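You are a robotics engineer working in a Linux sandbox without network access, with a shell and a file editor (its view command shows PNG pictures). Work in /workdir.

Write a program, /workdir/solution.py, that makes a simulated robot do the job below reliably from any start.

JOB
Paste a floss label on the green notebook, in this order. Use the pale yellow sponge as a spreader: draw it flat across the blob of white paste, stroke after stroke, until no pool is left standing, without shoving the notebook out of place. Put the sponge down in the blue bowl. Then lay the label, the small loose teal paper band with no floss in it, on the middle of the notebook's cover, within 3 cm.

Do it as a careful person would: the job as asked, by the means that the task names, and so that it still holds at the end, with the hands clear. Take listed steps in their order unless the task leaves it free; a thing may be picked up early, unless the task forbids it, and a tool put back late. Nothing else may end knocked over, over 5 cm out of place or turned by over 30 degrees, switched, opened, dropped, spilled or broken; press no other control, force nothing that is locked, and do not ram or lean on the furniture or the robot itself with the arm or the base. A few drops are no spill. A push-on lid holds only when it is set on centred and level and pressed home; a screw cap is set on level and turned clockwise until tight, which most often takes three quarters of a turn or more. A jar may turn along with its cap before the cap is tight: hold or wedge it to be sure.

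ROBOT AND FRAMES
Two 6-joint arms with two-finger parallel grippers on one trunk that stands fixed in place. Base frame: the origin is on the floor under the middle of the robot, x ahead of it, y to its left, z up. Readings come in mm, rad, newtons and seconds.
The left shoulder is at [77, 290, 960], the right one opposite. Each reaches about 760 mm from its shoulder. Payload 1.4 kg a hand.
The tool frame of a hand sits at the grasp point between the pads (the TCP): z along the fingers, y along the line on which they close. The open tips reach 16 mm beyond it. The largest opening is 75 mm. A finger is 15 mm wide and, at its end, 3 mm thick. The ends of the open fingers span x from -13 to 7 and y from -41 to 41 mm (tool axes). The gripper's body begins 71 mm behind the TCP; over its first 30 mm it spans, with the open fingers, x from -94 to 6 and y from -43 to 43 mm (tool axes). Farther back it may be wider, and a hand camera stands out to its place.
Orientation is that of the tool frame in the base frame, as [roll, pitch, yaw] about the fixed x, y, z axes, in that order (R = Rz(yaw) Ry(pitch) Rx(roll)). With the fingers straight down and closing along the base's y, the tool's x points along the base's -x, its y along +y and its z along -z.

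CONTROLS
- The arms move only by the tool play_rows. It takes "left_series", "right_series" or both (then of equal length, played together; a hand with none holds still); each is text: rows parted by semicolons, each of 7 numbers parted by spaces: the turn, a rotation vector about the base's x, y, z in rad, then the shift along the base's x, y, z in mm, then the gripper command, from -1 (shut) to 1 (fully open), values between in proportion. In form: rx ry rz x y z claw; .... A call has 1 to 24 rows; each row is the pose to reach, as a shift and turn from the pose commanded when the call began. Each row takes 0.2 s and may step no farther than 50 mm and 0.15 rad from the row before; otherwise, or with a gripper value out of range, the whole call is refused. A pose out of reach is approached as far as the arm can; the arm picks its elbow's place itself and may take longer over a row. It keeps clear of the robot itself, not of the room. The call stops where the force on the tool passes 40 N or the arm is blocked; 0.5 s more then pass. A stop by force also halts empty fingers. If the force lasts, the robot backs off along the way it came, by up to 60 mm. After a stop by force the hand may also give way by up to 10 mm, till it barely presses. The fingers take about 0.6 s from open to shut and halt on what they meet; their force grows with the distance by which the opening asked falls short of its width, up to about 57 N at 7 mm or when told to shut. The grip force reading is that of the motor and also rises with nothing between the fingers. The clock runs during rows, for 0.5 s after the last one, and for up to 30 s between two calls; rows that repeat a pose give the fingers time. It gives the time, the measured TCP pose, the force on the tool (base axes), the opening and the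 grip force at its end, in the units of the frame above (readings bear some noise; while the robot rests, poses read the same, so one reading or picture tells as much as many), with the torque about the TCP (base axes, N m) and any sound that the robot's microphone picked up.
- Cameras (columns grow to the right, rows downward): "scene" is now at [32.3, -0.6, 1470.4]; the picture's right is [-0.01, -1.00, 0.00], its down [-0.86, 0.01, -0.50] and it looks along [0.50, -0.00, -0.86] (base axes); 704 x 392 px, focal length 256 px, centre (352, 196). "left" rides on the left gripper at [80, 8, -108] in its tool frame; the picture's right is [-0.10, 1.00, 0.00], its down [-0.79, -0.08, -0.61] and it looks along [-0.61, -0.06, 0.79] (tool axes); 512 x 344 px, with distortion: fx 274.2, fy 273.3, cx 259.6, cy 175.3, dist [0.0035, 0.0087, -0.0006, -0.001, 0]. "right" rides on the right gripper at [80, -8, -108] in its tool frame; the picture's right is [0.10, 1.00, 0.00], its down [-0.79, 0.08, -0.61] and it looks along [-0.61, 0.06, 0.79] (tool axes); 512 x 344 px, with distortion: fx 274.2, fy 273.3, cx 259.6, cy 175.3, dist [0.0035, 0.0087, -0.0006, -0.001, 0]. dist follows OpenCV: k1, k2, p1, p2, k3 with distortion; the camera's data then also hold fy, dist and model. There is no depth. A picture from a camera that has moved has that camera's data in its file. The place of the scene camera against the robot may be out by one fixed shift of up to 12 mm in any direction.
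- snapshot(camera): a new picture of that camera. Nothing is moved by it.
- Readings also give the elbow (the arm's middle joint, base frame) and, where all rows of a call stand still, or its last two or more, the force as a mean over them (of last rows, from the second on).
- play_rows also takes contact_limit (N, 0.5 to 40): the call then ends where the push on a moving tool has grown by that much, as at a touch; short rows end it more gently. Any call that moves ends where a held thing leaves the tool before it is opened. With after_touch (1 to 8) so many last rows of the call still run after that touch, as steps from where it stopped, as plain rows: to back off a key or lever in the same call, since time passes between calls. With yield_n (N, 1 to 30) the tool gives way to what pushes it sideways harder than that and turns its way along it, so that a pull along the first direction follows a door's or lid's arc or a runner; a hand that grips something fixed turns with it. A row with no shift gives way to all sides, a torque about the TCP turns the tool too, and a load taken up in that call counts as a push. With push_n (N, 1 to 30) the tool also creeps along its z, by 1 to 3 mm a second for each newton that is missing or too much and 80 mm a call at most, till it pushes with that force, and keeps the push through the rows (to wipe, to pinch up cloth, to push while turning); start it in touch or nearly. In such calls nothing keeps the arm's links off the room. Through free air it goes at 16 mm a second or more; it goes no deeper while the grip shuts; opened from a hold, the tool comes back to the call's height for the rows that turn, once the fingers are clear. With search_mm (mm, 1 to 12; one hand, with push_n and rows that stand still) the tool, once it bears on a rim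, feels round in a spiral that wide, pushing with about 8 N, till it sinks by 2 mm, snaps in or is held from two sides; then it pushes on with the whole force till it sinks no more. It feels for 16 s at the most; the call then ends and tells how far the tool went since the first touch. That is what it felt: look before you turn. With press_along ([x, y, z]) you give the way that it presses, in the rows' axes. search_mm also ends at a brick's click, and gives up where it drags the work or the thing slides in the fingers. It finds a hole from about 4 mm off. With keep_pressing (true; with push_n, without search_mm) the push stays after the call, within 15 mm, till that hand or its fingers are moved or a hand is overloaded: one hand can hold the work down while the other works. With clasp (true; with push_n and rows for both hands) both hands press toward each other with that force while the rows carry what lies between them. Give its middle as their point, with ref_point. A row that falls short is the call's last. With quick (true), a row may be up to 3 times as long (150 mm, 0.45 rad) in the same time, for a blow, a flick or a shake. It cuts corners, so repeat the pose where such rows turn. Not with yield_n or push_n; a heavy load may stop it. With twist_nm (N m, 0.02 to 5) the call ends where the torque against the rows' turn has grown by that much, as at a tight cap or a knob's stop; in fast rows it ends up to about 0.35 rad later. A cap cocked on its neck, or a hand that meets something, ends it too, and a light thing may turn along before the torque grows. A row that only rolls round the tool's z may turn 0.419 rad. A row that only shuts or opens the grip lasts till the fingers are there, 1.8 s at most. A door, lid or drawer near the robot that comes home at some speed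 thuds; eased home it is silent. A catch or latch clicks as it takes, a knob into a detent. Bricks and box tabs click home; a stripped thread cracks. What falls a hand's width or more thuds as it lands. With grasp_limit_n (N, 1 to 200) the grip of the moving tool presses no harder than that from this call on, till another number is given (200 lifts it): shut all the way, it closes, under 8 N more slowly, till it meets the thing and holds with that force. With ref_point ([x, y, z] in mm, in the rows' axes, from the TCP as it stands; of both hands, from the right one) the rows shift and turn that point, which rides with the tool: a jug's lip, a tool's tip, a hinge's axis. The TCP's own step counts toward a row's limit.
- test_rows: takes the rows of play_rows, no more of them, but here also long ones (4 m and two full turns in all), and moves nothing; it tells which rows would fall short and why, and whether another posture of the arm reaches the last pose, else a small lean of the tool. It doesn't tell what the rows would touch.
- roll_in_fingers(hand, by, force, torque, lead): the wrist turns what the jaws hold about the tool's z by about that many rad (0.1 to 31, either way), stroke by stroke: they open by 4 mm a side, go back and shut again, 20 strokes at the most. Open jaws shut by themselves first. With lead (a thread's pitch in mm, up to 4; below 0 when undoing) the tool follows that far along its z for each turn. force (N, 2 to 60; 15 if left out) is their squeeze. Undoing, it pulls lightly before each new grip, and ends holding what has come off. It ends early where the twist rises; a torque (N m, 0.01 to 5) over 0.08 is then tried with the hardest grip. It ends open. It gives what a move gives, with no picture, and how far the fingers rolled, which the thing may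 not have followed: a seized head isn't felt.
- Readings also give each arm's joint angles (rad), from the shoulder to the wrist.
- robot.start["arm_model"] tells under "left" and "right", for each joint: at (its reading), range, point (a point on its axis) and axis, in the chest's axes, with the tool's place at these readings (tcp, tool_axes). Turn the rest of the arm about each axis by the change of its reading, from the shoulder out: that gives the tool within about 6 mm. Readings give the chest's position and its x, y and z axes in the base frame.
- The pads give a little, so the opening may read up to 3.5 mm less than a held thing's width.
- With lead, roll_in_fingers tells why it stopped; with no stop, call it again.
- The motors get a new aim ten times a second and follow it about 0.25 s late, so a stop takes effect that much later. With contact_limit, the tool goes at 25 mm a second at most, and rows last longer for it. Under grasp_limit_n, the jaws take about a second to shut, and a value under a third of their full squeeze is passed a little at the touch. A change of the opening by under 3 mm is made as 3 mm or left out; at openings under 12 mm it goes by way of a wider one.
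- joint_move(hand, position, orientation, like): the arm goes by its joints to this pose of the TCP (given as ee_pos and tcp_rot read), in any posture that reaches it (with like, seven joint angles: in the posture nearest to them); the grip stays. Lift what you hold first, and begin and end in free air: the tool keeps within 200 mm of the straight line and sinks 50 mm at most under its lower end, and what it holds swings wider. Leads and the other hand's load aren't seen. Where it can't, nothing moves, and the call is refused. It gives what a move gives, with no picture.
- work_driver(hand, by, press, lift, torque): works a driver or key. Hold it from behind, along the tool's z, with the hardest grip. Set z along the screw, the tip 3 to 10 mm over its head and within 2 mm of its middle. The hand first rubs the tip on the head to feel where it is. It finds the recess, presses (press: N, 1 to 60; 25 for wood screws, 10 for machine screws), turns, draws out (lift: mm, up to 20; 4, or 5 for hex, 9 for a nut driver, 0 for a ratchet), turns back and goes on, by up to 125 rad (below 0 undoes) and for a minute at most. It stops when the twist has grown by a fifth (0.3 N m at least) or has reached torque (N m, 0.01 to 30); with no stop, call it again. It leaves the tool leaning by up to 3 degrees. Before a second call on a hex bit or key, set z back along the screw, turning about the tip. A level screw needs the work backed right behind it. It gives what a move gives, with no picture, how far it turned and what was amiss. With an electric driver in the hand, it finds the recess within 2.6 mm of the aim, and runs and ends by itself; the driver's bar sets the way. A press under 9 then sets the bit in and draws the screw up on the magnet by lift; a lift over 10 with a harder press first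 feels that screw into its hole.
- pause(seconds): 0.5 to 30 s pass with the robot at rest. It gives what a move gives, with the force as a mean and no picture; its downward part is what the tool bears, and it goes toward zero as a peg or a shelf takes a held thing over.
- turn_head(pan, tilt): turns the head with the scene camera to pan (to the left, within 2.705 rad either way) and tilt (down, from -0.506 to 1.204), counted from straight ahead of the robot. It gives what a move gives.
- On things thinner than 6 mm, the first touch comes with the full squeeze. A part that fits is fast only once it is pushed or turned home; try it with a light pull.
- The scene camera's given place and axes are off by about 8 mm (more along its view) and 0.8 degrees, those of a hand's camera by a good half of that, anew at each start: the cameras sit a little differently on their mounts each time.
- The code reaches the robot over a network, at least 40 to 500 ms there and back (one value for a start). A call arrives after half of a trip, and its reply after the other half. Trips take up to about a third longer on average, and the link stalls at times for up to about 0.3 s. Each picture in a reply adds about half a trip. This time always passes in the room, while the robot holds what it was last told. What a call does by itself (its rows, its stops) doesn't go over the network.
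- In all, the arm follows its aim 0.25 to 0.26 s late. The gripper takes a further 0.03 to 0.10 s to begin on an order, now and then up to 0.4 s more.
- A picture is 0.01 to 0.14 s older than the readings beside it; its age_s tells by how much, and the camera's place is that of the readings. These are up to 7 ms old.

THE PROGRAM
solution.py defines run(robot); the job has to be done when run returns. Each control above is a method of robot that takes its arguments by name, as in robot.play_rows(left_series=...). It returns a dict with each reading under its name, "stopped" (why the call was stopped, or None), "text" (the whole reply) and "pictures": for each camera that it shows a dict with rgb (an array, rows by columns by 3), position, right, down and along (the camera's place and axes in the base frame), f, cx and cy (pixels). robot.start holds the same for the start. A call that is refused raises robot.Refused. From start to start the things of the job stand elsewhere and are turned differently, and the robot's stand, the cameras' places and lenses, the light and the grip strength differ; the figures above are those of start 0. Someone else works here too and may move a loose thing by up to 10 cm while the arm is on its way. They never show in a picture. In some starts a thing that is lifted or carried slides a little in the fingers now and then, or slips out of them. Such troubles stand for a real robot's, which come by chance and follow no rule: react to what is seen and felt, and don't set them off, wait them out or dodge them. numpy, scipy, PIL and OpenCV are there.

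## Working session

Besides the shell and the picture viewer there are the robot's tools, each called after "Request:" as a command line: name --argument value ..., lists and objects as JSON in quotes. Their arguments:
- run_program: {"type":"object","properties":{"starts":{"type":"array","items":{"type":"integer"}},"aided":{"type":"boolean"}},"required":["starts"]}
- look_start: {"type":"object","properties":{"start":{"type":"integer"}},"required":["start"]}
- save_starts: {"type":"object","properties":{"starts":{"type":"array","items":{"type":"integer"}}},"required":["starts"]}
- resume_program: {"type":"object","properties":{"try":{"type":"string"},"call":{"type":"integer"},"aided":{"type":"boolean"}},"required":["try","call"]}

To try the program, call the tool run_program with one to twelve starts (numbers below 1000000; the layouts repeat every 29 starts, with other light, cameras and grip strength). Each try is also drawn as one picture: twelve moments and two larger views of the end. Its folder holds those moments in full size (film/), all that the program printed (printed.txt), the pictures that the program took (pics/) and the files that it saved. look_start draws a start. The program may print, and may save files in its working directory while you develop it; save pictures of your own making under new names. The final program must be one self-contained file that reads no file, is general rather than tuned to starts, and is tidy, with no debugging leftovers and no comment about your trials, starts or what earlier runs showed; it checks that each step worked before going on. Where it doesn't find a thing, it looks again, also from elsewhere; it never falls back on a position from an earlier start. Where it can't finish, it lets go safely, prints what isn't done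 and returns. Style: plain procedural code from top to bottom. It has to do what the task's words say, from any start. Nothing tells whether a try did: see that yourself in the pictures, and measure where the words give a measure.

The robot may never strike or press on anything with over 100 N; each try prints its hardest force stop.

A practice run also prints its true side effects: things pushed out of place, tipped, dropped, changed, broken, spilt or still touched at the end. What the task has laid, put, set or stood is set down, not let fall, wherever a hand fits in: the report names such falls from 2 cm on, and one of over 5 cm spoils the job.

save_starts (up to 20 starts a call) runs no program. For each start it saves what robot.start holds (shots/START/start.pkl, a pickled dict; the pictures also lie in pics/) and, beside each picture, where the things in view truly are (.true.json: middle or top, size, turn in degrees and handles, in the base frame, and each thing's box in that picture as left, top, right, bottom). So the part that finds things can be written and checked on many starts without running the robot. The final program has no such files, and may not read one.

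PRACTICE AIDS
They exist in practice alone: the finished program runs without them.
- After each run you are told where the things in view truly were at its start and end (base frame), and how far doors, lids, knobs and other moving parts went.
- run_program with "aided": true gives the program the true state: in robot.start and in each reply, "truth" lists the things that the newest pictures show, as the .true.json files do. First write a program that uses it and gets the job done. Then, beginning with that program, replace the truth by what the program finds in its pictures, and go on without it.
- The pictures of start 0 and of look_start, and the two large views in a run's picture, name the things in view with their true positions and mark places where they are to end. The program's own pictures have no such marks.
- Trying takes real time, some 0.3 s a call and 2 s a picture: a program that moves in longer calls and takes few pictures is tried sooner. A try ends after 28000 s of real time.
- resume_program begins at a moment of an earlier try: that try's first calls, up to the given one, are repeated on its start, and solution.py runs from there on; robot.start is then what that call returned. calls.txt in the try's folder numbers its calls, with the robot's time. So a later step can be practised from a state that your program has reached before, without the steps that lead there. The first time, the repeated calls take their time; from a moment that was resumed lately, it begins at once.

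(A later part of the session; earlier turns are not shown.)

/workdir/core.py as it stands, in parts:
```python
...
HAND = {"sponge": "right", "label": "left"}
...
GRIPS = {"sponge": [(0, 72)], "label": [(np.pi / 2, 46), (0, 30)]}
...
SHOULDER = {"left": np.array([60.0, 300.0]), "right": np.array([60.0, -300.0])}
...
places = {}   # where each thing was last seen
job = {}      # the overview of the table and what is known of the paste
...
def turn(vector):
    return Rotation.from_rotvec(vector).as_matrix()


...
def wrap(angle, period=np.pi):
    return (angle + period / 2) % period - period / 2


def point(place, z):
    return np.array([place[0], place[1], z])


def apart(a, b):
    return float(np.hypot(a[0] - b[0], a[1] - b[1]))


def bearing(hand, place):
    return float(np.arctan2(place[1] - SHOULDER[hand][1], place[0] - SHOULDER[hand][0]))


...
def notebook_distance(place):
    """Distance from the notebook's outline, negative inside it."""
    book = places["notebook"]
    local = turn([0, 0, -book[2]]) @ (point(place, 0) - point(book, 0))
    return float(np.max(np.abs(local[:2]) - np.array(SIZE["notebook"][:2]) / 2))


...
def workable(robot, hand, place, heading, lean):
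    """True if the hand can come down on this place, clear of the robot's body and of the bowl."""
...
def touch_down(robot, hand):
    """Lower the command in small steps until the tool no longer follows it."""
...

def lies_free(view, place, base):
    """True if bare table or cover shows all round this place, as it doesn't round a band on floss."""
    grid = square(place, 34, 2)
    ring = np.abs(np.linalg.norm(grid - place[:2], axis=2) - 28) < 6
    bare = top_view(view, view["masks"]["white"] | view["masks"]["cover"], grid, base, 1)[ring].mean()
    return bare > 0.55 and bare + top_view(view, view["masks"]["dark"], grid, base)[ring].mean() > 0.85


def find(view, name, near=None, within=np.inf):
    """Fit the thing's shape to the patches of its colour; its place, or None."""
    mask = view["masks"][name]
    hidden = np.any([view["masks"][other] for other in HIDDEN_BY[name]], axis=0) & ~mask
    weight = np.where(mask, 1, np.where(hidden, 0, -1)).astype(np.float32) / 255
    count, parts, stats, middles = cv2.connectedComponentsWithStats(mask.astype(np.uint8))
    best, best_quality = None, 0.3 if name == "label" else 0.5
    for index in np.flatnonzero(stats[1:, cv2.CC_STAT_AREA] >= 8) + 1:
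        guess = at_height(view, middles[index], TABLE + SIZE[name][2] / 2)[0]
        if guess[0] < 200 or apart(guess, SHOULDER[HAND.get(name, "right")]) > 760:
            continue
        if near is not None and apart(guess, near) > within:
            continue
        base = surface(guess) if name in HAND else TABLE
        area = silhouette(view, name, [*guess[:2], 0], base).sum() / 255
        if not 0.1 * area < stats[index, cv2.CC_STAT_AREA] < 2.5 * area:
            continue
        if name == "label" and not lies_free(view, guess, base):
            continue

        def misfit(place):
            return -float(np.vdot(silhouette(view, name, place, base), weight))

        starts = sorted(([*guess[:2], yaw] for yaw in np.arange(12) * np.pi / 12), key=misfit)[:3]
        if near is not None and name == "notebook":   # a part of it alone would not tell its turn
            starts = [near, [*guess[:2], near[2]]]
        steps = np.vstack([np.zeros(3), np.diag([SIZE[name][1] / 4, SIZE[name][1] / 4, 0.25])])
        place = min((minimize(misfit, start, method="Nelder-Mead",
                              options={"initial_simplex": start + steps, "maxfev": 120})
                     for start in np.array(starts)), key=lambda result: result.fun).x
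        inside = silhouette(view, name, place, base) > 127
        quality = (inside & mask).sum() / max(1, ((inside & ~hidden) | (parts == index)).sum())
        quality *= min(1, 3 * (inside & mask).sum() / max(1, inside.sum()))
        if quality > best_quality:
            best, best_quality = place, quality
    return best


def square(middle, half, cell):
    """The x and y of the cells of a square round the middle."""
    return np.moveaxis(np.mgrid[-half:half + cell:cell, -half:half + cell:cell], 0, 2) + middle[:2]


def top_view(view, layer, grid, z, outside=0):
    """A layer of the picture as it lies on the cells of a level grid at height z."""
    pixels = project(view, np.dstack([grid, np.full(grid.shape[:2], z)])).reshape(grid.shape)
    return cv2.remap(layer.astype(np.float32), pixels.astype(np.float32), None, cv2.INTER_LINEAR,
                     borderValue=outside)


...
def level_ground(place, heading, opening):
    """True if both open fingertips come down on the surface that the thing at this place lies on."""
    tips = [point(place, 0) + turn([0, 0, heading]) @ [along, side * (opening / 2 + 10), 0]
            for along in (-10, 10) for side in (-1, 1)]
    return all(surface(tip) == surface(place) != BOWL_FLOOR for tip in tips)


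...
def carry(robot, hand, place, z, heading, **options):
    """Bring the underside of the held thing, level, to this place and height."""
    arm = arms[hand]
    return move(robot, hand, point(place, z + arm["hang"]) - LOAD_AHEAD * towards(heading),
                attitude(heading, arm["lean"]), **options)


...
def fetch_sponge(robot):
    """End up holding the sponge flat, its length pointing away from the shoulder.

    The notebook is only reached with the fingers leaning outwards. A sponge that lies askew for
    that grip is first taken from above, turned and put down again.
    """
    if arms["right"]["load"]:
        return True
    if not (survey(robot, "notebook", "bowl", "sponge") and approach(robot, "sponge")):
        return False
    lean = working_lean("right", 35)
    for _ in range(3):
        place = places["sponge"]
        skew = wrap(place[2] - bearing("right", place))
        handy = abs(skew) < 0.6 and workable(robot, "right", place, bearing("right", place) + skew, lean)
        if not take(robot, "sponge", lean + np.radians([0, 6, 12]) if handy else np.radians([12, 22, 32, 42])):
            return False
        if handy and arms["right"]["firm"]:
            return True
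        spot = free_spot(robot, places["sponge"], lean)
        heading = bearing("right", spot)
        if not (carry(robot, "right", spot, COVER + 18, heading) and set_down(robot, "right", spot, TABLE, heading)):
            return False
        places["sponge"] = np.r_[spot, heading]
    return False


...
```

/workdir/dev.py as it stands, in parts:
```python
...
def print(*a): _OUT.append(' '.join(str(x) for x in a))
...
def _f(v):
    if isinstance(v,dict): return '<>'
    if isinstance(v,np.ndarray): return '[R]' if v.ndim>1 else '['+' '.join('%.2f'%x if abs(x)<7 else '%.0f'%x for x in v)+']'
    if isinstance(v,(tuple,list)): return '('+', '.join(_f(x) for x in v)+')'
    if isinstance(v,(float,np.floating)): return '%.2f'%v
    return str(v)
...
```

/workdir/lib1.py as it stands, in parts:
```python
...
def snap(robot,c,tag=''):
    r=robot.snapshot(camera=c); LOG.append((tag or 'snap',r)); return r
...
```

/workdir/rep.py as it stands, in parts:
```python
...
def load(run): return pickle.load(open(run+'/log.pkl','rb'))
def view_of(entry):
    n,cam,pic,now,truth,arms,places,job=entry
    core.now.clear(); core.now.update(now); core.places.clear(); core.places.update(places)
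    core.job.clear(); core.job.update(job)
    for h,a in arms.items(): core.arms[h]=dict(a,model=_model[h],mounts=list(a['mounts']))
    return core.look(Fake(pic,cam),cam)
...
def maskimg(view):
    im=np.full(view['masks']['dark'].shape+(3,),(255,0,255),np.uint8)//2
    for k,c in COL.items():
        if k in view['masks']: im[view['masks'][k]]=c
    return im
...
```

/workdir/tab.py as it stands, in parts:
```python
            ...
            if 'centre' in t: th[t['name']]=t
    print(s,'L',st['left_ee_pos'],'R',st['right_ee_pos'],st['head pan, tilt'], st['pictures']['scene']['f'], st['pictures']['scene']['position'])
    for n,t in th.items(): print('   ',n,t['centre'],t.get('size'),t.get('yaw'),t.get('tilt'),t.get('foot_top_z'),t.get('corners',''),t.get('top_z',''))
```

View /tmp/a.png

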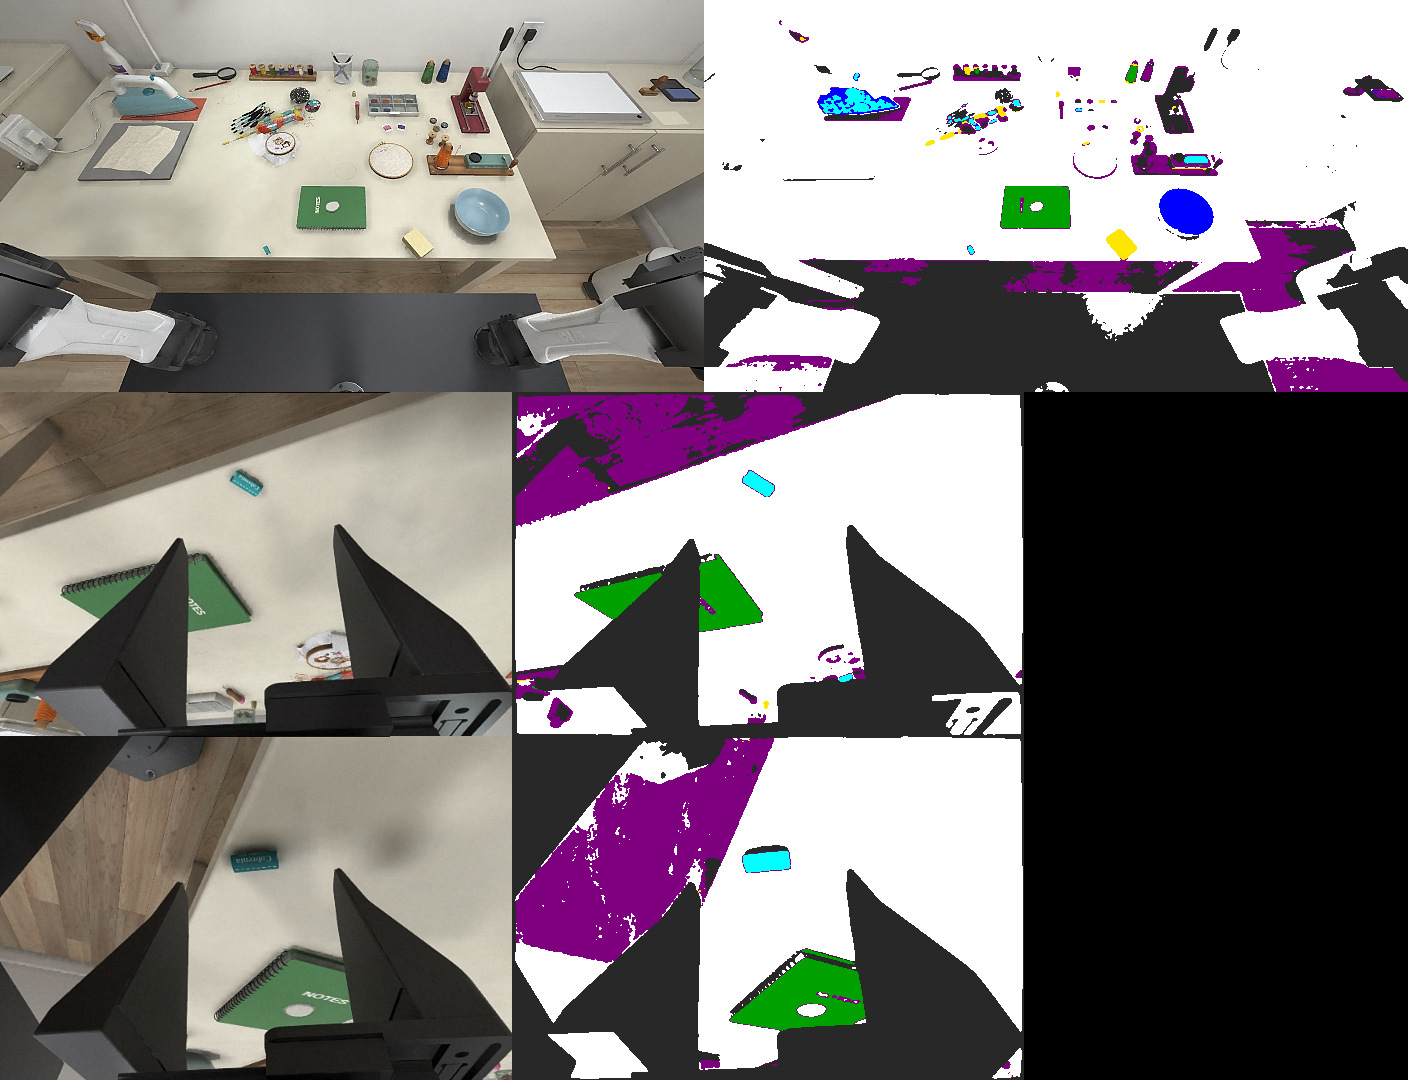

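```bash
cd /workdir; python3 - <<'E'
import rep,core,numpy as np
from PIL import Image
L=rep.load('runs/013_start12')
ims=[]
for i in (0,15):
    v=rep.view_of(L[i]); t=L[i][4]['label']['centre']
    print(core.find(v,'label'),core.find(v,'label',np.array(t),60),t)
    a=np.array(L[i][2]['rgb'],np.uint8)[60:260,160:360]; b=rep.maskimg(v)[60:260,160:360]
    ims.append(np.array(Image.fromarray(np.hstack([a,b])).resize((1200,600),Image.NEAREST)))
Image.fromarray(np.vstack(ims)).save('/tmp/a.png')
E
cat scn.py
```

```text
[827.27218623 360.81396155   1.53175171] [479.54784765 389.45431982   2.25917261] [491.0, 397.0, 763.0]
[480.08435277 388.70585833   2.23744349] [480.08435277 388.70585833   2.23744349] [491.0, 397.0, 763.0]
import pickle, numpy as np, json, core, rep, time, sys
N={'dabbing sponge':'sponge','empty skein band':'label','pattern notebook':'notebook','water bowl':'bowl'}
for s in range(20):
    S=pickle.load(open(f'shots/{s}/start.pkl','rb'))
    core.now.clear(); core.now.update(S); core.places.clear(); core.job.update(offset=np.zeros(2))
    import glob
    tf=glob.glob(f'shots/{s}/pics/*scene*.true.json')[0]
    T=json.load(open(tf)); T=T if isinstance(T,list) else T.get('things',T)
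    T={N[t['name']]:t for t in T if t['name'] in N and 'centre' in t}
    v=core.look(rep.Fake(S['pictures']['scene'],'scene'),'scene')
    out=[]
    t0=time.time()
    for n in ('notebook','bowl','sponge','label'):
        p=core.find(v,n)
        if p is not None: core.places[n]=p
        out.append('%s %s'%(n[:4], 'NONE' if p is None else (np.round(p[:2]-T[n]['centre'][:2]) if n in T else ('?',np.round(p[:2]))))+('' if n in T else '(hid)'))
    print(s,' | '.join(out),'%.2fs'%(time.time()-t0))
```

View /tmp/a.png

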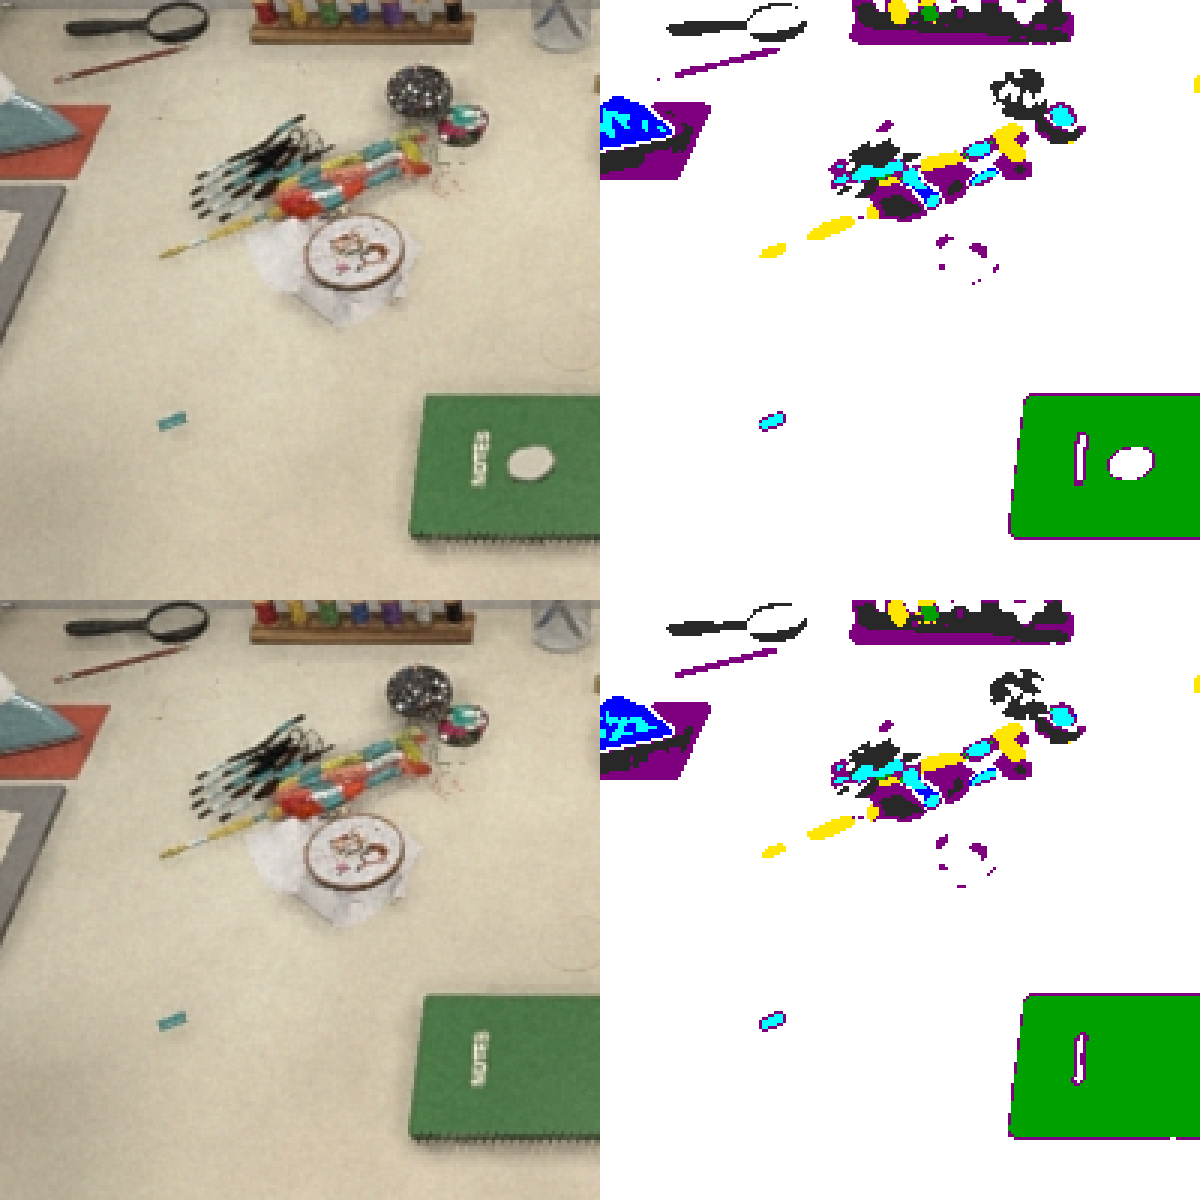

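```bash
cd /workdir; python3 - <<'E'
s=open('core.py').read()
def rep(a,b,n=1):
    global s
    assert s.count(a)==n,(a,s.count(a))
    s=s.replace(a,b)
def cut(start,end,new):
    global s
    i=s.index(start); j=s.index(end,i); s=s[:i]+new+s[j:]
cut('def lies_free','def find','''def bareness(view, place, base):
    """How much bare table or cover shows round a place: little round a band that is on floss.

    The side towards the robot is left out, since the table may end there.
    """
    grid = square(place, 34, 2)
    ring = (np.abs(np.linalg.norm(grid - place[:2], axis=2) - 28) < 6) & (grid[..., 0] > place[0] - 14)
    return top_view(view, view["masks"]["white"] | view["masks"]["cover"], grid, base, 1)[ring].mean()


''')
rep('''        if name == "label" and not lies_free(view, guess, base):
            continue
''','')
rep('''        if quality > best_quality:''','''        if name == "label" and within > 60:
            quality *= np.clip(2.5 * bareness(view, place, base) - 1, 0, 1.5)
        if quality > best_quality:''')
rep('''apart(guess, SHOULDER[HAND.get(name, "right")]) > 760''','''apart(guess, SHOULDER[HAND.get(name, "right")]) > 700''')
open('core.py','w').write(s)
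E
cat > cand.py <<'E'
import pickle, numpy as np, json, core, rep, glob, inspect, sys
src=inspect.getsource(core.find).replace("        if quality > best_quality:","        CAND.append((place,quality,bareness(view,place,base)))\n        if quality > best_quality:").replace('> 700','> 800')
core.CAND=[]; exec(src,core.__dict__)
res={'scene':[[],[]],'left':[[],[]]}
for d in sys.argv[1:]:
    try: L=rep.load(d)
    except Exception: continue
    for i,e in enumerate(L):
        if e[1]=='right' or 'label' not in e[4] or len(e)<8: continue
        if e[1]=='left' and e[5]['left']['load']: continue
        t=e[4]['label']['centre']
        if t[2]>780 or t[2]<700: continue
        v=rep.view_of(e); core.CAND.clear()
        if e[1]=='scene':
            core.places.clear(); p=core.find(v,'notebook')
            if p is not None: core.places['notebook']=p
            core.CAND.clear()
        core.find(v,'label')
        good=[c for c in core.CAND if core.apart(c[0],t)<60]; bad=[c for c in core.CAND if core.apart(c[0],t)>=60]
        g=max([(c[1],c[2]) for c in good],default=(0,0)); res[e[1]][0].append((g,d[5:],i,e[3]['left_ee_pos'][2]))
        for c in bad: res[e[1]][1].append(((c[1],c[2]),d[5:],i,np.round(c[0][:2]),round(core.apart(c[0],core.SHOULDER['left']))))
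for k,(g,b) in res.items():
    print(k,len(g),'true, lowest'); [print('  ',np.round(x[0],2),*x[1:]) for x in sorted(g,key=lambda x:x[0])[:14]]
    print(k,len(b),'false, highest'); [print('  ',np.round(x[0],2),*x[1:]) for x in sorted(b,key=lambda x:-x[0][0])[:8]]
E
time python3 cand.py runs/012_* runs/013_* runs/014_* runs/016_*
```

```text
scene 135 true, lowest
   [0.68 1.  ] 014_start9 8 958.9
   [0.69 1.  ] 014_start9 0 958.9
   [0.69 1.  ] 014_start9 18 960.0
   [0.72 1.  ] 012_start10 8 959.3
   [0.73 1.  ] 012_start1 11 959.1
   [0.75 1.  ] 012_start10 0 959.3
   [0.75 1.  ] 012_start9 0 958.9
   [0.75 1.  ] 012_start9 11 959.6
   [0.75 1.  ] 012_start9 12 959.6
   [0.77 1.  ] 012_start1 0 959.2
   [0.77 1.  ] 014_start19 5 958.9
   [0.78 1.  ] 013_start18 18 958.7
   [0.78 1.  ] 014_start9 13 959.2
   [0.79 0.96] 012_start7 16 959.1
scene 148 false, highest
   [0.57 0.76] 016_start11 11 [837. 417.] 786
   [0.56 0.75] 016_start11 17 [837. 417.] 786
   [0.55 0.75] 016_start11 6 [837. 417.] 786
   [0.44 0.73] 012_start10 0 [836. 320.] 777
   [0.42 0.7 ] 012_start10 23 [836. 320.] 777
   [0.41 0.7 ] 013_start13 11 [853. 413.] 801
   [0.38 0.68] 013_start13 12 [853. 413.] 801
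   [0.36 0.66] 013_start13 19 [852. 413.] 800
left 273 true, lowest
   [0.75 0.72] 016_start8 4 777.1
   [0.78 0.72] 014_start14 22 771.5
   [0.8  0.73] 012_start6 15 768.9
   [0.8  0.74] 016_start8 15 777.4
   [0.81 0.77] 012_start6 20 768.6
   [0.85 0.75] 012_start4 13 772.3
   [0.85 0.75] 016_start19 18 775.3
   [0.85 0.75] 016_start8 20 777.3
   [0.85 0.76] 016_start6 23 771.4
   [0.85 0.79] 012_start6 26 768.5
   [0.85 0.77] 016_start6 3 770.4
   [0.87 0.78] 016_start11 9 778.5
   [0.89 0.79] 016_start11 4 779.2
   [0.89 0.77] 012_start8 19 772.6
left 249 false, highest
   [1.07 0.86] 012_start8 17 [780. 371.] 724
   [0.79 0.76] 014_start4 12 [795. 400.] 741
   [0.76 0.88] 012_start8 21 [788. 175.] 739
   [0.72 0.78] 016_start8 20 [784. 396.] 730
   [0.65 0.7 ] 014_start8 14 [766. 426.] 717
   [0.64 0.7 ] 014_start8 6 [760. 427.] 711
   [0.62 0.7 ] 014_start8 15 [773. 429.] 724
   [0.62 0.69] 014_start8 10 [763. 425.] 714
real	0m47.860s
user	0m47.381s
sys	0m0.733s
```

```bash
cd /workdir; cat core.py dev.py > solution.py
```

```text
(no output)
```

Request:
run_program --starts '[12,16,29,30,31,32,33,34,35,36,37,38]' --aided true

```text
start 12: the program ran to its end; ended at 188 s after 134 calls; force stops 0; side effects: none; picture: runs/017_start12/film.png
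truly, at the start (base frame, mm): dabbing sponge middle [371.0, -125.0, 774.0]; water bowl top [430.0, -363.0, 765.0], turned 97.0 degrees; empty skein band middle [491.0, 397.0, 763.0], turned -82.0 degrees; pattern notebook middle [440.0, 50.0, 766.0], turned 0.0 degrees; water bowl middle [430.0, -363.0, 788.0], turned 97.0 degrees; practice hoop middle [640.0, -148.0, 765.0], turned -70.0 degrees
truly, at the end (base frame, mm): dabbing sponge middle [437.0, -367.0, 779.0]; water bowl top [430.0, -367.0, 765.0], turned 98.0 degrees; empty skein band middle [447.0, 53.0, 776.0], turned -143.0 degrees; pattern notebook middle [440.0, 50.0, 766.0], turned 0.0 degrees; water bowl middle [430.0, -367.0, 788.0], turned 98.0 degrees
truly, parts that move: winder chuck turns from 0 (shut) to 360 (open) degrees: 0 at the start, 0 to 0 on the way, 0 at the end; winder crank turns from 0 (shut) to 360 (open) degrees: 0 at the start, 0 to 0 on the way, 0 at the end; hoop thumb screw turns from -360 (shut) to 360 (open) degrees: -0 at the start, -0 to -0 on the way, -0 at the end
free_spot [366 -109 -0.94] 0.61 -> [366 -119]  | Done: the paste is spread, the sponge is in the bowl and the label is  strokes 3

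start 16: the program ran to its end; ended at 133 s after 100 calls; force stops 0; side effects: none; picture: runs/017_start16/film.png
truly, at the start (base frame, mm): dabbing sponge middle [474.0, -236.0, 774.0]; water bowl top [569.0, -396.0, 765.0], turned 138.0 degrees; empty skein band middle [416.0, 324.0, 763.0], turned 95.0 degrees; pattern notebook middle [540.0, 50.0, 766.0], turned 0.0 degrees; water bowl middle [569.0, -396.0, 788.0], turned 138.0 degrees
truly, at the end (base frame, mm): dabbing sponge middle [572.0, -401.0, 779.0]; water bowl top [569.0, -396.0, 765.0], turned 138.0 degrees; empty skein band middle [547.0, 48.0, 776.0], turned 42.0 degrees; pattern notebook middle [540.0, 50.0, 766.0], turned 0.0 degrees
truly, parts that move: winder chuck turns from 0 (shut) to 360 (open) degrees: 0 at the start, 0 to 0 on the way, 0 at the end; winder crank turns from 0 (shut) to 360 (open) degrees: 0 at the start, 0 to 0 on the way, 0 at the end; practice hoop screw turns from -360 (shut) to 0 (open) degrees: 0 at the start, 0 to 0 on the way, 0 at the end
Done: the paste is spread, the sponge is in the bowl and the label is  strokes 3

start 29: the program ran to its end; ended at 132 s after 105 calls; force stops 0; side effects: none; picture: runs/017_start29/film.png
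truly, at the start (base frame, mm): dabbing sponge middle [485.0, -141.0, 774.0]; water bowl top [563.0, -369.0, 765.0], turned 86.0 degrees; pattern notebook middle [540.0, 50.0, 766.0], turned 0.0 degrees; water bowl middle [563.0, -369.0, 788.0], turned 86.0 degrees
truly, at the end (base frame, mm): dabbing sponge middle [564.0, -373.0, 779.0]; water bowl top [563.0, -369.0, 765.0], turned 86.0 degrees; empty skein band middle [544.0, 47.0, 776.0], turned 47.0 degrees; pattern notebook middle [540.0, 50.0, 766.0], turned 0.0 degrees
truly, parts that move: winder chuck turns from 0 (shut) to 360 (open) degrees: 0 at the start, 0 to 0 on the way, 0 at the end; winder crank turns from 0 (shut) to 360 (open) degrees: 0 at the start, 0 to 0 on the way, 0 at the end; practice hoop screw turns from -360 (shut) to 0 (open) degrees: 0 at the start, 0 to 0 on the way, 0 at the end; hoop thumb screw turns from -360 (shut) to 360 (open) degrees: -0 at the start, -0 to -0 on the way, -0 at the end
Done: the paste is spread, the sponge is in the bowl and the label is  strokes 3

start 30: the program ran to its end; ended at 129 s after 111 calls; force stops 0; side effects: none; picture: runs/017_start30/film.png
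truly, at the start (base frame, mm): dabbing sponge middle [432.0, -203.0, 774.0]; water bowl top [514.0, -400.0, 765.0], turned -155.0 degrees; empty skein band middle [432.0, 453.0, 763.0], turned 115.0 degrees; pattern notebook middle [497.0, 63.0, 766.0], turned -97.0 degrees; water bowl middle [514.0, -400.0, 788.0], turned -155.0 degrees
truly, at the end (base frame, mm): dabbing sponge middle [519.0, -403.0, 779.0]; water bowl top [514.0, -400.0, 765.0], turned -155.0 degrees; empty skein band middle [492.0, 53.0, 776.0], turned 45.0 degrees; pattern notebook middle [497.0, 63.0, 766.0], turned -97.0 degrees
truly, parts that move: winder chuck turns from 0 (shut) to 360 (open) degrees: 0 at the start, 0 to 0 on the way, 0 at the end; winder crank turns from 0 (shut) to 360 (open) degrees: 0 at the start, 0 to 0 on the way, 0 at the end; hoop thumb screw turns from -360 (shut) to 360 (open) degrees: -0 at the start, -0 to -0 on the way, -0 at the end
Done: the paste is spread, the sponge is in the bowl and the label is  strokes 3

start 31: the program ran to its end; ended at 142 s after 130 calls; force stops 0; side effects: none; picture: runs/017_start31/film.png
truly, at the start (base frame, mm): dabbing sponge middle [412.0, -122.0, 774.0]; empty skein band middle [419.0, 325.0, 763.0], turned 45.0 degrees; pattern notebook middle [540.0, 50.0, 766.0], turned 0.0 degrees; water bowl middle [588.0, -386.0, 788.0], turned -98.0 degrees
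truly, at the end (base frame, mm): dabbing sponge middle [594.0, -384.0, 779.0]; water bowl top [588.0, -386.0, 765.0], turned -98.0 degrees; empty skein band middle [548.0, 53.0, 776.0], turned 43.0 degrees; pattern notebook middle [540.0, 50.0, 766.0], turned 0.0 degrees
truly, parts that move: winder chuck turns from 0 (shut) to 360 (open) degrees: 0 at the start, 0 to 0 on the way, 0 at the end; winder crank turns from 0 (shut) to 360 (open) degrees: 0 at the start, 0 to 0 on the way, 0 at the end; hoop thumb screw turns from -360 (shut) to 360 (open) degrees: -0 at the start, -0 to -0 on the way, -0 at the end
free_spot [408 -119 1.08] 0.70 -> [428 -129]  | Done: the paste is spread, the sponge is in the bowl and the label is  strokes 3

start 32: the program ran to its end; ended at 157 s after 135 calls; force stops 0; side effects: none; picture: runs/017_start32/film.png
truly, at the start (base frame, mm): dabbing sponge middle [465.0, -183.0, 774.0]; water bowl top [494.0, -438.0, 765.0], turned -54.0 degrees; empty skein band middle [503.0, 347.0, 763.0], turned 106.0 degrees; pattern notebook middle [481.0, -8.0, 766.0], turned 175.0 degrees; water bowl middle [494.0, -438.0, 788.0], turned -54.0 degrees; winder crank middle [634.0, -580.0, 823.0], turned to 0.0 degrees (shut 0.0, open 360.0)
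truly, at the end (base frame, mm): dabbing sponge middle [500.0, -440.0, 779.0]; water bowl top [494.0, -438.0, 765.0], turned -54.0 degrees; empty skein band middle [482.0, -13.0, 776.0], turned 29.0 degrees; pattern notebook middle [481.0, -8.0, 766.0], turned 175.0 degrees; water bowl middle [494.0, -438.0, 788.0], turned -54.0 degrees
truly, parts that move: winder crank turns from 0 (shut) to 360 (open) degrees: 0 at the start, 0 to 0 on the way, 0 at the end; winder chuck turns from 0 (shut) to 360 (open) degrees: 0 at the start, 0 to 0 on the way, 0 at the end; hoop thumb screw turns from -360 (shut) to 360 (open) degrees: -0 at the start, -0 to -0 on the way, -0 at the end; practice hoop screw turns from -360 (shut) to 0 (open) degrees: 0 at the start, 0 to 0 on the way, 0 at the end
free_spot [465 -180 -0.91] 0.61 -> [465 -190]  | Done: the paste is spread, the sponge is in the bowl and the label is  strokes 3

start 33: the program ran to its end; ended at 146 s after 109 calls; force stops 0; side effects: none; picture: runs/017_start33/film.png
truly, at the start (base frame, mm): dabbing sponge middle [394.0, -89.0, 774.0]; water bowl top [400.0, -322.0, 765.0], turned 159.0 degrees; empty skein band middle [531.0, 306.0, 763.0], turned 179.0 degrees; pattern notebook middle [440.0, 100.0, 766.0], turned 0.0 degrees; water bowl middle [400.0, -322.0, 788.0], turned 159.0 degrees; floss cone middle [615.0, -270.0, 824.0], turned -90.0 degrees; practice hoop middle [640.0, -98.0, 765.0], turned -70.0 degrees; winder chuck middle [615.0, -380.0, 806.0], turned to 0.0 degrees (shut 0.0, open 360.0)
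truly, at the end (base frame, mm): dabbing sponge middle [407.0, -323.0, 779.0]; water bowl top [400.0, -322.0, 765.0], turned 159.0 degrees; empty skein band middle [433.0, 98.0, 776.0], turned -140.0 degrees; pattern notebook middle [440.0, 100.0, 766.0], turned 0.0 degrees; water bowl middle [400.0, -322.0, 788.0], turned 159.0 degrees
truly, parts that move: winder chuck turns from 0 (shut) to 360 (open) degrees: 0 at the start, 0 to 0 on the way, 0 at the end; winder crank turns from 0 (shut) to 360 (open) degrees: 0 at the start, 0 to 0 on the way, 0 at the end; hoop thumb screw turns from -360 (shut) to 360 (open) degrees: -0 at the start, -0 to -0 on the way, -0 at the end
Done: the paste is spread, the sponge is in the bowl and the label is  strokes 3

start 34: the program ran to its end; ended at 171 s after 113 calls; force stops 0; side effects: none; picture: runs/017_start34/film.png
truly, at the start (base frame, mm): dabbing sponge middle [380.0, -185.0, 774.0]; water bowl top [446.0, -373.0, 765.0], turned -50.0 degrees; empty skein band middle [381.0, 227.0, 763.0], turned 103.0 degrees; pattern notebook middle [471.0, 3.0, 766.0], turned 172.0 degrees; water bowl middle [446.0, -373.0, 788.0], turned -50.0 degrees
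truly, at the end (base frame, mm): dabbing sponge middle [442.0, -364.0, 779.0]; water bowl top [444.0, -371.0, 765.0], turned -52.0 degrees; empty skein band middle [472.0, -1.0, 776.0], turned 34.0 degrees; pattern notebook middle [471.0, 3.0, 766.0], turned 172.0 degrees; water bowl middle [444.0, -371.0, 788.0], turned -52.0 degrees
truly, parts that move: winder chuck turns from 0 (shut) to 360 (open) degrees: 0 at the start, 0 to 0 on the way, 0 at the end; winder crank turns from 0 (shut) to 360 (open) degrees: 0 at the start, 0 to 0 on the way, 0 at the end; hoop thumb screw turns from -360 (shut) to 360 (open) degrees: -0 at the start, -0 to -0 on the way, -0 at the end
Done: the paste is spread, the sponge is in the bowl and the label is  strokes 3

start 35: the program ran to its end; ended at 143 s after 114 calls; force stops 0; side effects: none; picture: runs/017_start35/film.png
truly, at the start (base frame, mm): dabbing sponge middle [498.0, -110.0, 774.0]; water bowl top [449.0, -322.0, 765.0], turned -107.0 degrees; empty skein band middle [400.0, 214.0, 763.0], turned 21.0 degrees; pattern notebook middle [540.0, 45.0, 766.0], turned 2.0 degrees; water bowl middle [449.0, -322.0, 788.0], turned -107.0 degrees; floss cone middle [715.0, -320.0, 824.0], turned -90.0 degrees
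truly, at the end (base frame, mm): dabbing sponge middle [456.0, -321.0, 779.0]; water bowl top [450.0, -322.0, 765.0], turned -107.0 degrees; empty skein band middle [532.0, 43.0, 776.0], turned 41.0 degrees; pattern notebook middle [540.0, 45.0, 766.0], turned 2.0 degrees; water bowl middle [450.0, -322.0, 788.0], turned -107.0 degrees
truly, parts that move: winder chuck turns from 0 (shut) to 360 (open) degrees: 0 at the start, 0 to 0 on the way, 0 at the end; winder crank turns from 0 (shut) to 360 (open) degrees: 0 at the start, 0 to 0 on the way, 0 at the end
Done: the paste is spread, the sponge is in the bowl and the label is  strokes 3

start 36: the program ran to its end; ended at 148 s after 129 calls; force stops 0; side effects: none; picture: runs/017_start36/film.png
truly, at the start (base frame, mm): dabbing sponge middle [414.0, -132.0, 774.0]; water bowl top [467.0, -386.0, 765.0], turned 32.0 degrees; empty skein band middle [406.0, 193.0, 763.0], turned 41.0 degrees; pattern notebook middle [440.0, 50.0, 766.0], turned 0.0 degrees; water bowl middle [467.0, -386.0, 788.0], turned 32.0 degrees; floss cone middle [615.0, -320.0, 824.0], turned -90.0 degrees; practice hoop middle [640.0, -148.0, 765.0], turned -70.0 degrees; winder chuck middle [615.0, -430.0, 806.0], turned to 0.0 degrees (shut 0.0, open 360.0); winder crank middle [584.0, -530.0, 823.0], turned to 0.0 degrees (shut 0.0, open 360.0); empty spool middle [715.0, -350.0, 780.0], turned -90.0 degrees
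truly, at the end (base frame, mm): dabbing sponge middle [472.0, -383.0, 779.0]; water bowl top [467.0, -386.0, 765.0], turned 32.0 degrees; empty skein band middle [446.0, 49.0, 776.0], turned 39.0 degrees; pattern notebook middle [440.0, 50.0, 766.0], turned 0.0 degrees; water bowl middle [467.0, -386.0, 788.0], turned 32.0 degrees
truly, parts that move: winder chuck turns from 0 (shut) to 360 (open) degrees: 0 at the start, 0 to 0 on the way, 0 at the end; winder crank turns from 0 (shut) to 360 (open) degrees: 0 at the start, 0 to 0 on the way, 0 at the end; hoop thumb screw turns from -360 (shut) to 360 (open) degrees: -0 at the start, -0 to -0 on the way, -0 at the end
free_spot [410 -131 1.48] 0.61 -> [410 -131]  | Done: the paste is spread, the sponge is in the bowl and the label is  strokes 3

start 37: the program ran to its end; ended at 161 s after 137 calls; force stops 0; side effects: none; picture: runs/017_start37/film.png
truly, at the start (base frame, mm): dabbing sponge middle [382.0, -104.0, 774.0]; water bowl top [362.0, -363.0, 765.0], turned -52.0 degrees; empty skein band middle [304.0, 411.0, 763.0], turned 60.0 degrees; pattern notebook middle [440.0, 50.0, 766.0], turned 0.0 degrees; water bowl middle [362.0, -363.0, 788.0], turned -52.0 degrees; practice hoop middle [640.0, -148.0, 765.0], turned -70.0 degrees; floss cone middle [615.0, -320.0, 824.0], turned -90.0 degrees
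truly, at the end (base frame, mm): dabbing sponge middle [368.0, -366.0, 779.0]; water bowl top [362.0, -363.0, 765.0], turned -52.0 degrees; empty skein band middle [432.0, 45.0, 776.0], turned 31.0 degrees; pattern notebook middle [440.0, 50.0, 766.0], turned 0.0 degrees; water bowl middle [362.0, -363.0, 788.0], turned -52.0 degrees
truly, parts that move: winder chuck turns from 0 (shut) to 360 (open) degrees: 0 at the start, 0 to 0 on the way, 0 at the end; winder crank turns from 0 (shut) to 360 (open) degrees: 0 at the start, 0 to 0 on the way, 0 at the end
free_spot [378 -104 3.02] 0.61 -> [378 -134]  | Done: the paste is spread, the sponge is in the bowl and the label is  strokes 3

start 38: the program ran to its end; ended at 181 s after 136 calls; force stops 0; side effects: none; picture: runs/017_start38/film.png
truly, at the start (base frame, mm): dabbing sponge middle [367.0, -119.0, 774.0]; water bowl top [428.0, -388.0, 765.0], turned 7.0 degrees; empty skein band middle [465.0, 315.0, 763.0], turned 10.0 degrees; pattern notebook middle [490.0, 50.0, 766.0], turned 0.0 degrees; water bowl middle [428.0, -388.0, 788.0], turned 7.0 degrees
truly, at the end (base frame, mm): dabbing sponge middle [435.0, -390.0, 779.0]; water bowl top [428.0, -388.0, 765.0], turned 7.0 degrees; empty skein band middle [494.0, 50.0, 776.0], turned 40.0 degrees; pattern notebook middle [490.0, 50.0, 766.0], turned 0.0 degrees; water bowl middle [428.0, -388.0, 788.0], turned 7.0 degrees
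truly, parts that move: winder chuck turns from 0 (shut) to 360 (open) degrees: 0 at the start, 0 to 0 on the way, 0 at the end; practice hoop screw turns from -360 (shut) to 0 (open) degrees: 0 at the start, 0 to 0 on the way, 0 at the end; winder crank turns from 0 (shut) to 360 (open) degrees: 0 at the start, 0 to 0 on the way, 0 at the end; hoop thumb screw turns from -360 (shut) to 360 (open) degrees: -0 at the start, -0 to -0 on the way, -0 at the end
free_spot [365 -115 2.37] 0.61 -> [375 -135]  | Done: the paste is spread, the sponge is in the bowl and the label is  strokes 3
```

```bash
cd /workdir; cp core.py core_v4.py; python3 - <<'E'
s=open('core.py').read()
def rep(a,b,n=1):
    global s
    assert s.count(a)==n,(a,s.count(a))
    s=s.replace(a,b)
rep('''        skew = wrap(place[2] - bearing("right", place))
        handy = abs(skew) < 0.6 and workable(robot, "right", place, bearing("right", place) + skew, lean)
''','''        skew = wrap(place[2] - bearing("right", place))
        heading = bearing("right", place) + skew
        handy = (abs(skew) < 0.6 and level_ground(place, heading, GRIPS["sponge"][0][1])
                 and workable(robot, "right", place, heading, lean))
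''')
open('core.py','w').write(s)
E
cat > dev_drop.py <<'E'

_rng=[None]; _done=set(); _sight=sight
def sight(robot,hand,name,z,viewpoints):
    if _rng[0] is None: _rng[0]=np.random.default_rng(int(abs(robot.start['left_ee_pos'][0]*1000+robot.start['right_ee_pos'][1]*10)))
    key=(hand,name)
    if key not in _done and (key!=('right','notebook') or job['strokes']>=int(_rng[0].integers(2))):
        _done.add(key)
        place=places[name]; heading=bearing(hand,place)
        eye=point(place,0)+turn([0,0,heading])[:,:2]@viewpoints[0]
        if name=='notebook':
            d=eye-point(place,0); d/=np.linalg.norm(d)
            want=_rng[0].uniform(-12,18)
            eye=min((point(place,0)+d*r for r in range(40,170,2)),key=lambda p:abs(notebook_distance(p)-want))
        carry(robot,hand,eye,z,heading)
        print('STAGED DROP',key,_f(eye))
        robot.play_rows(**{hand+'_series':'0 0 0 0 0 0 0.9;0 0 0 0 0 0 0.9'})
    return _sight(robot,hand,name,z,viewpoints)
E
cat core.py dev.py dev_drop.py > solution.py
cat > brief.sh <<'E'
#!/bin/bash
grep -v "^    #.* \(play\|join\).*  $" $1/trace.txt | grep -v "move .*-> True\|touch_down.*True\|snap.* scene\|^find \(bowl\|notebook\) ->" | cut -c1-${2:-170}
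E
chmod +x brief.sh
```

```text
(no output)
```

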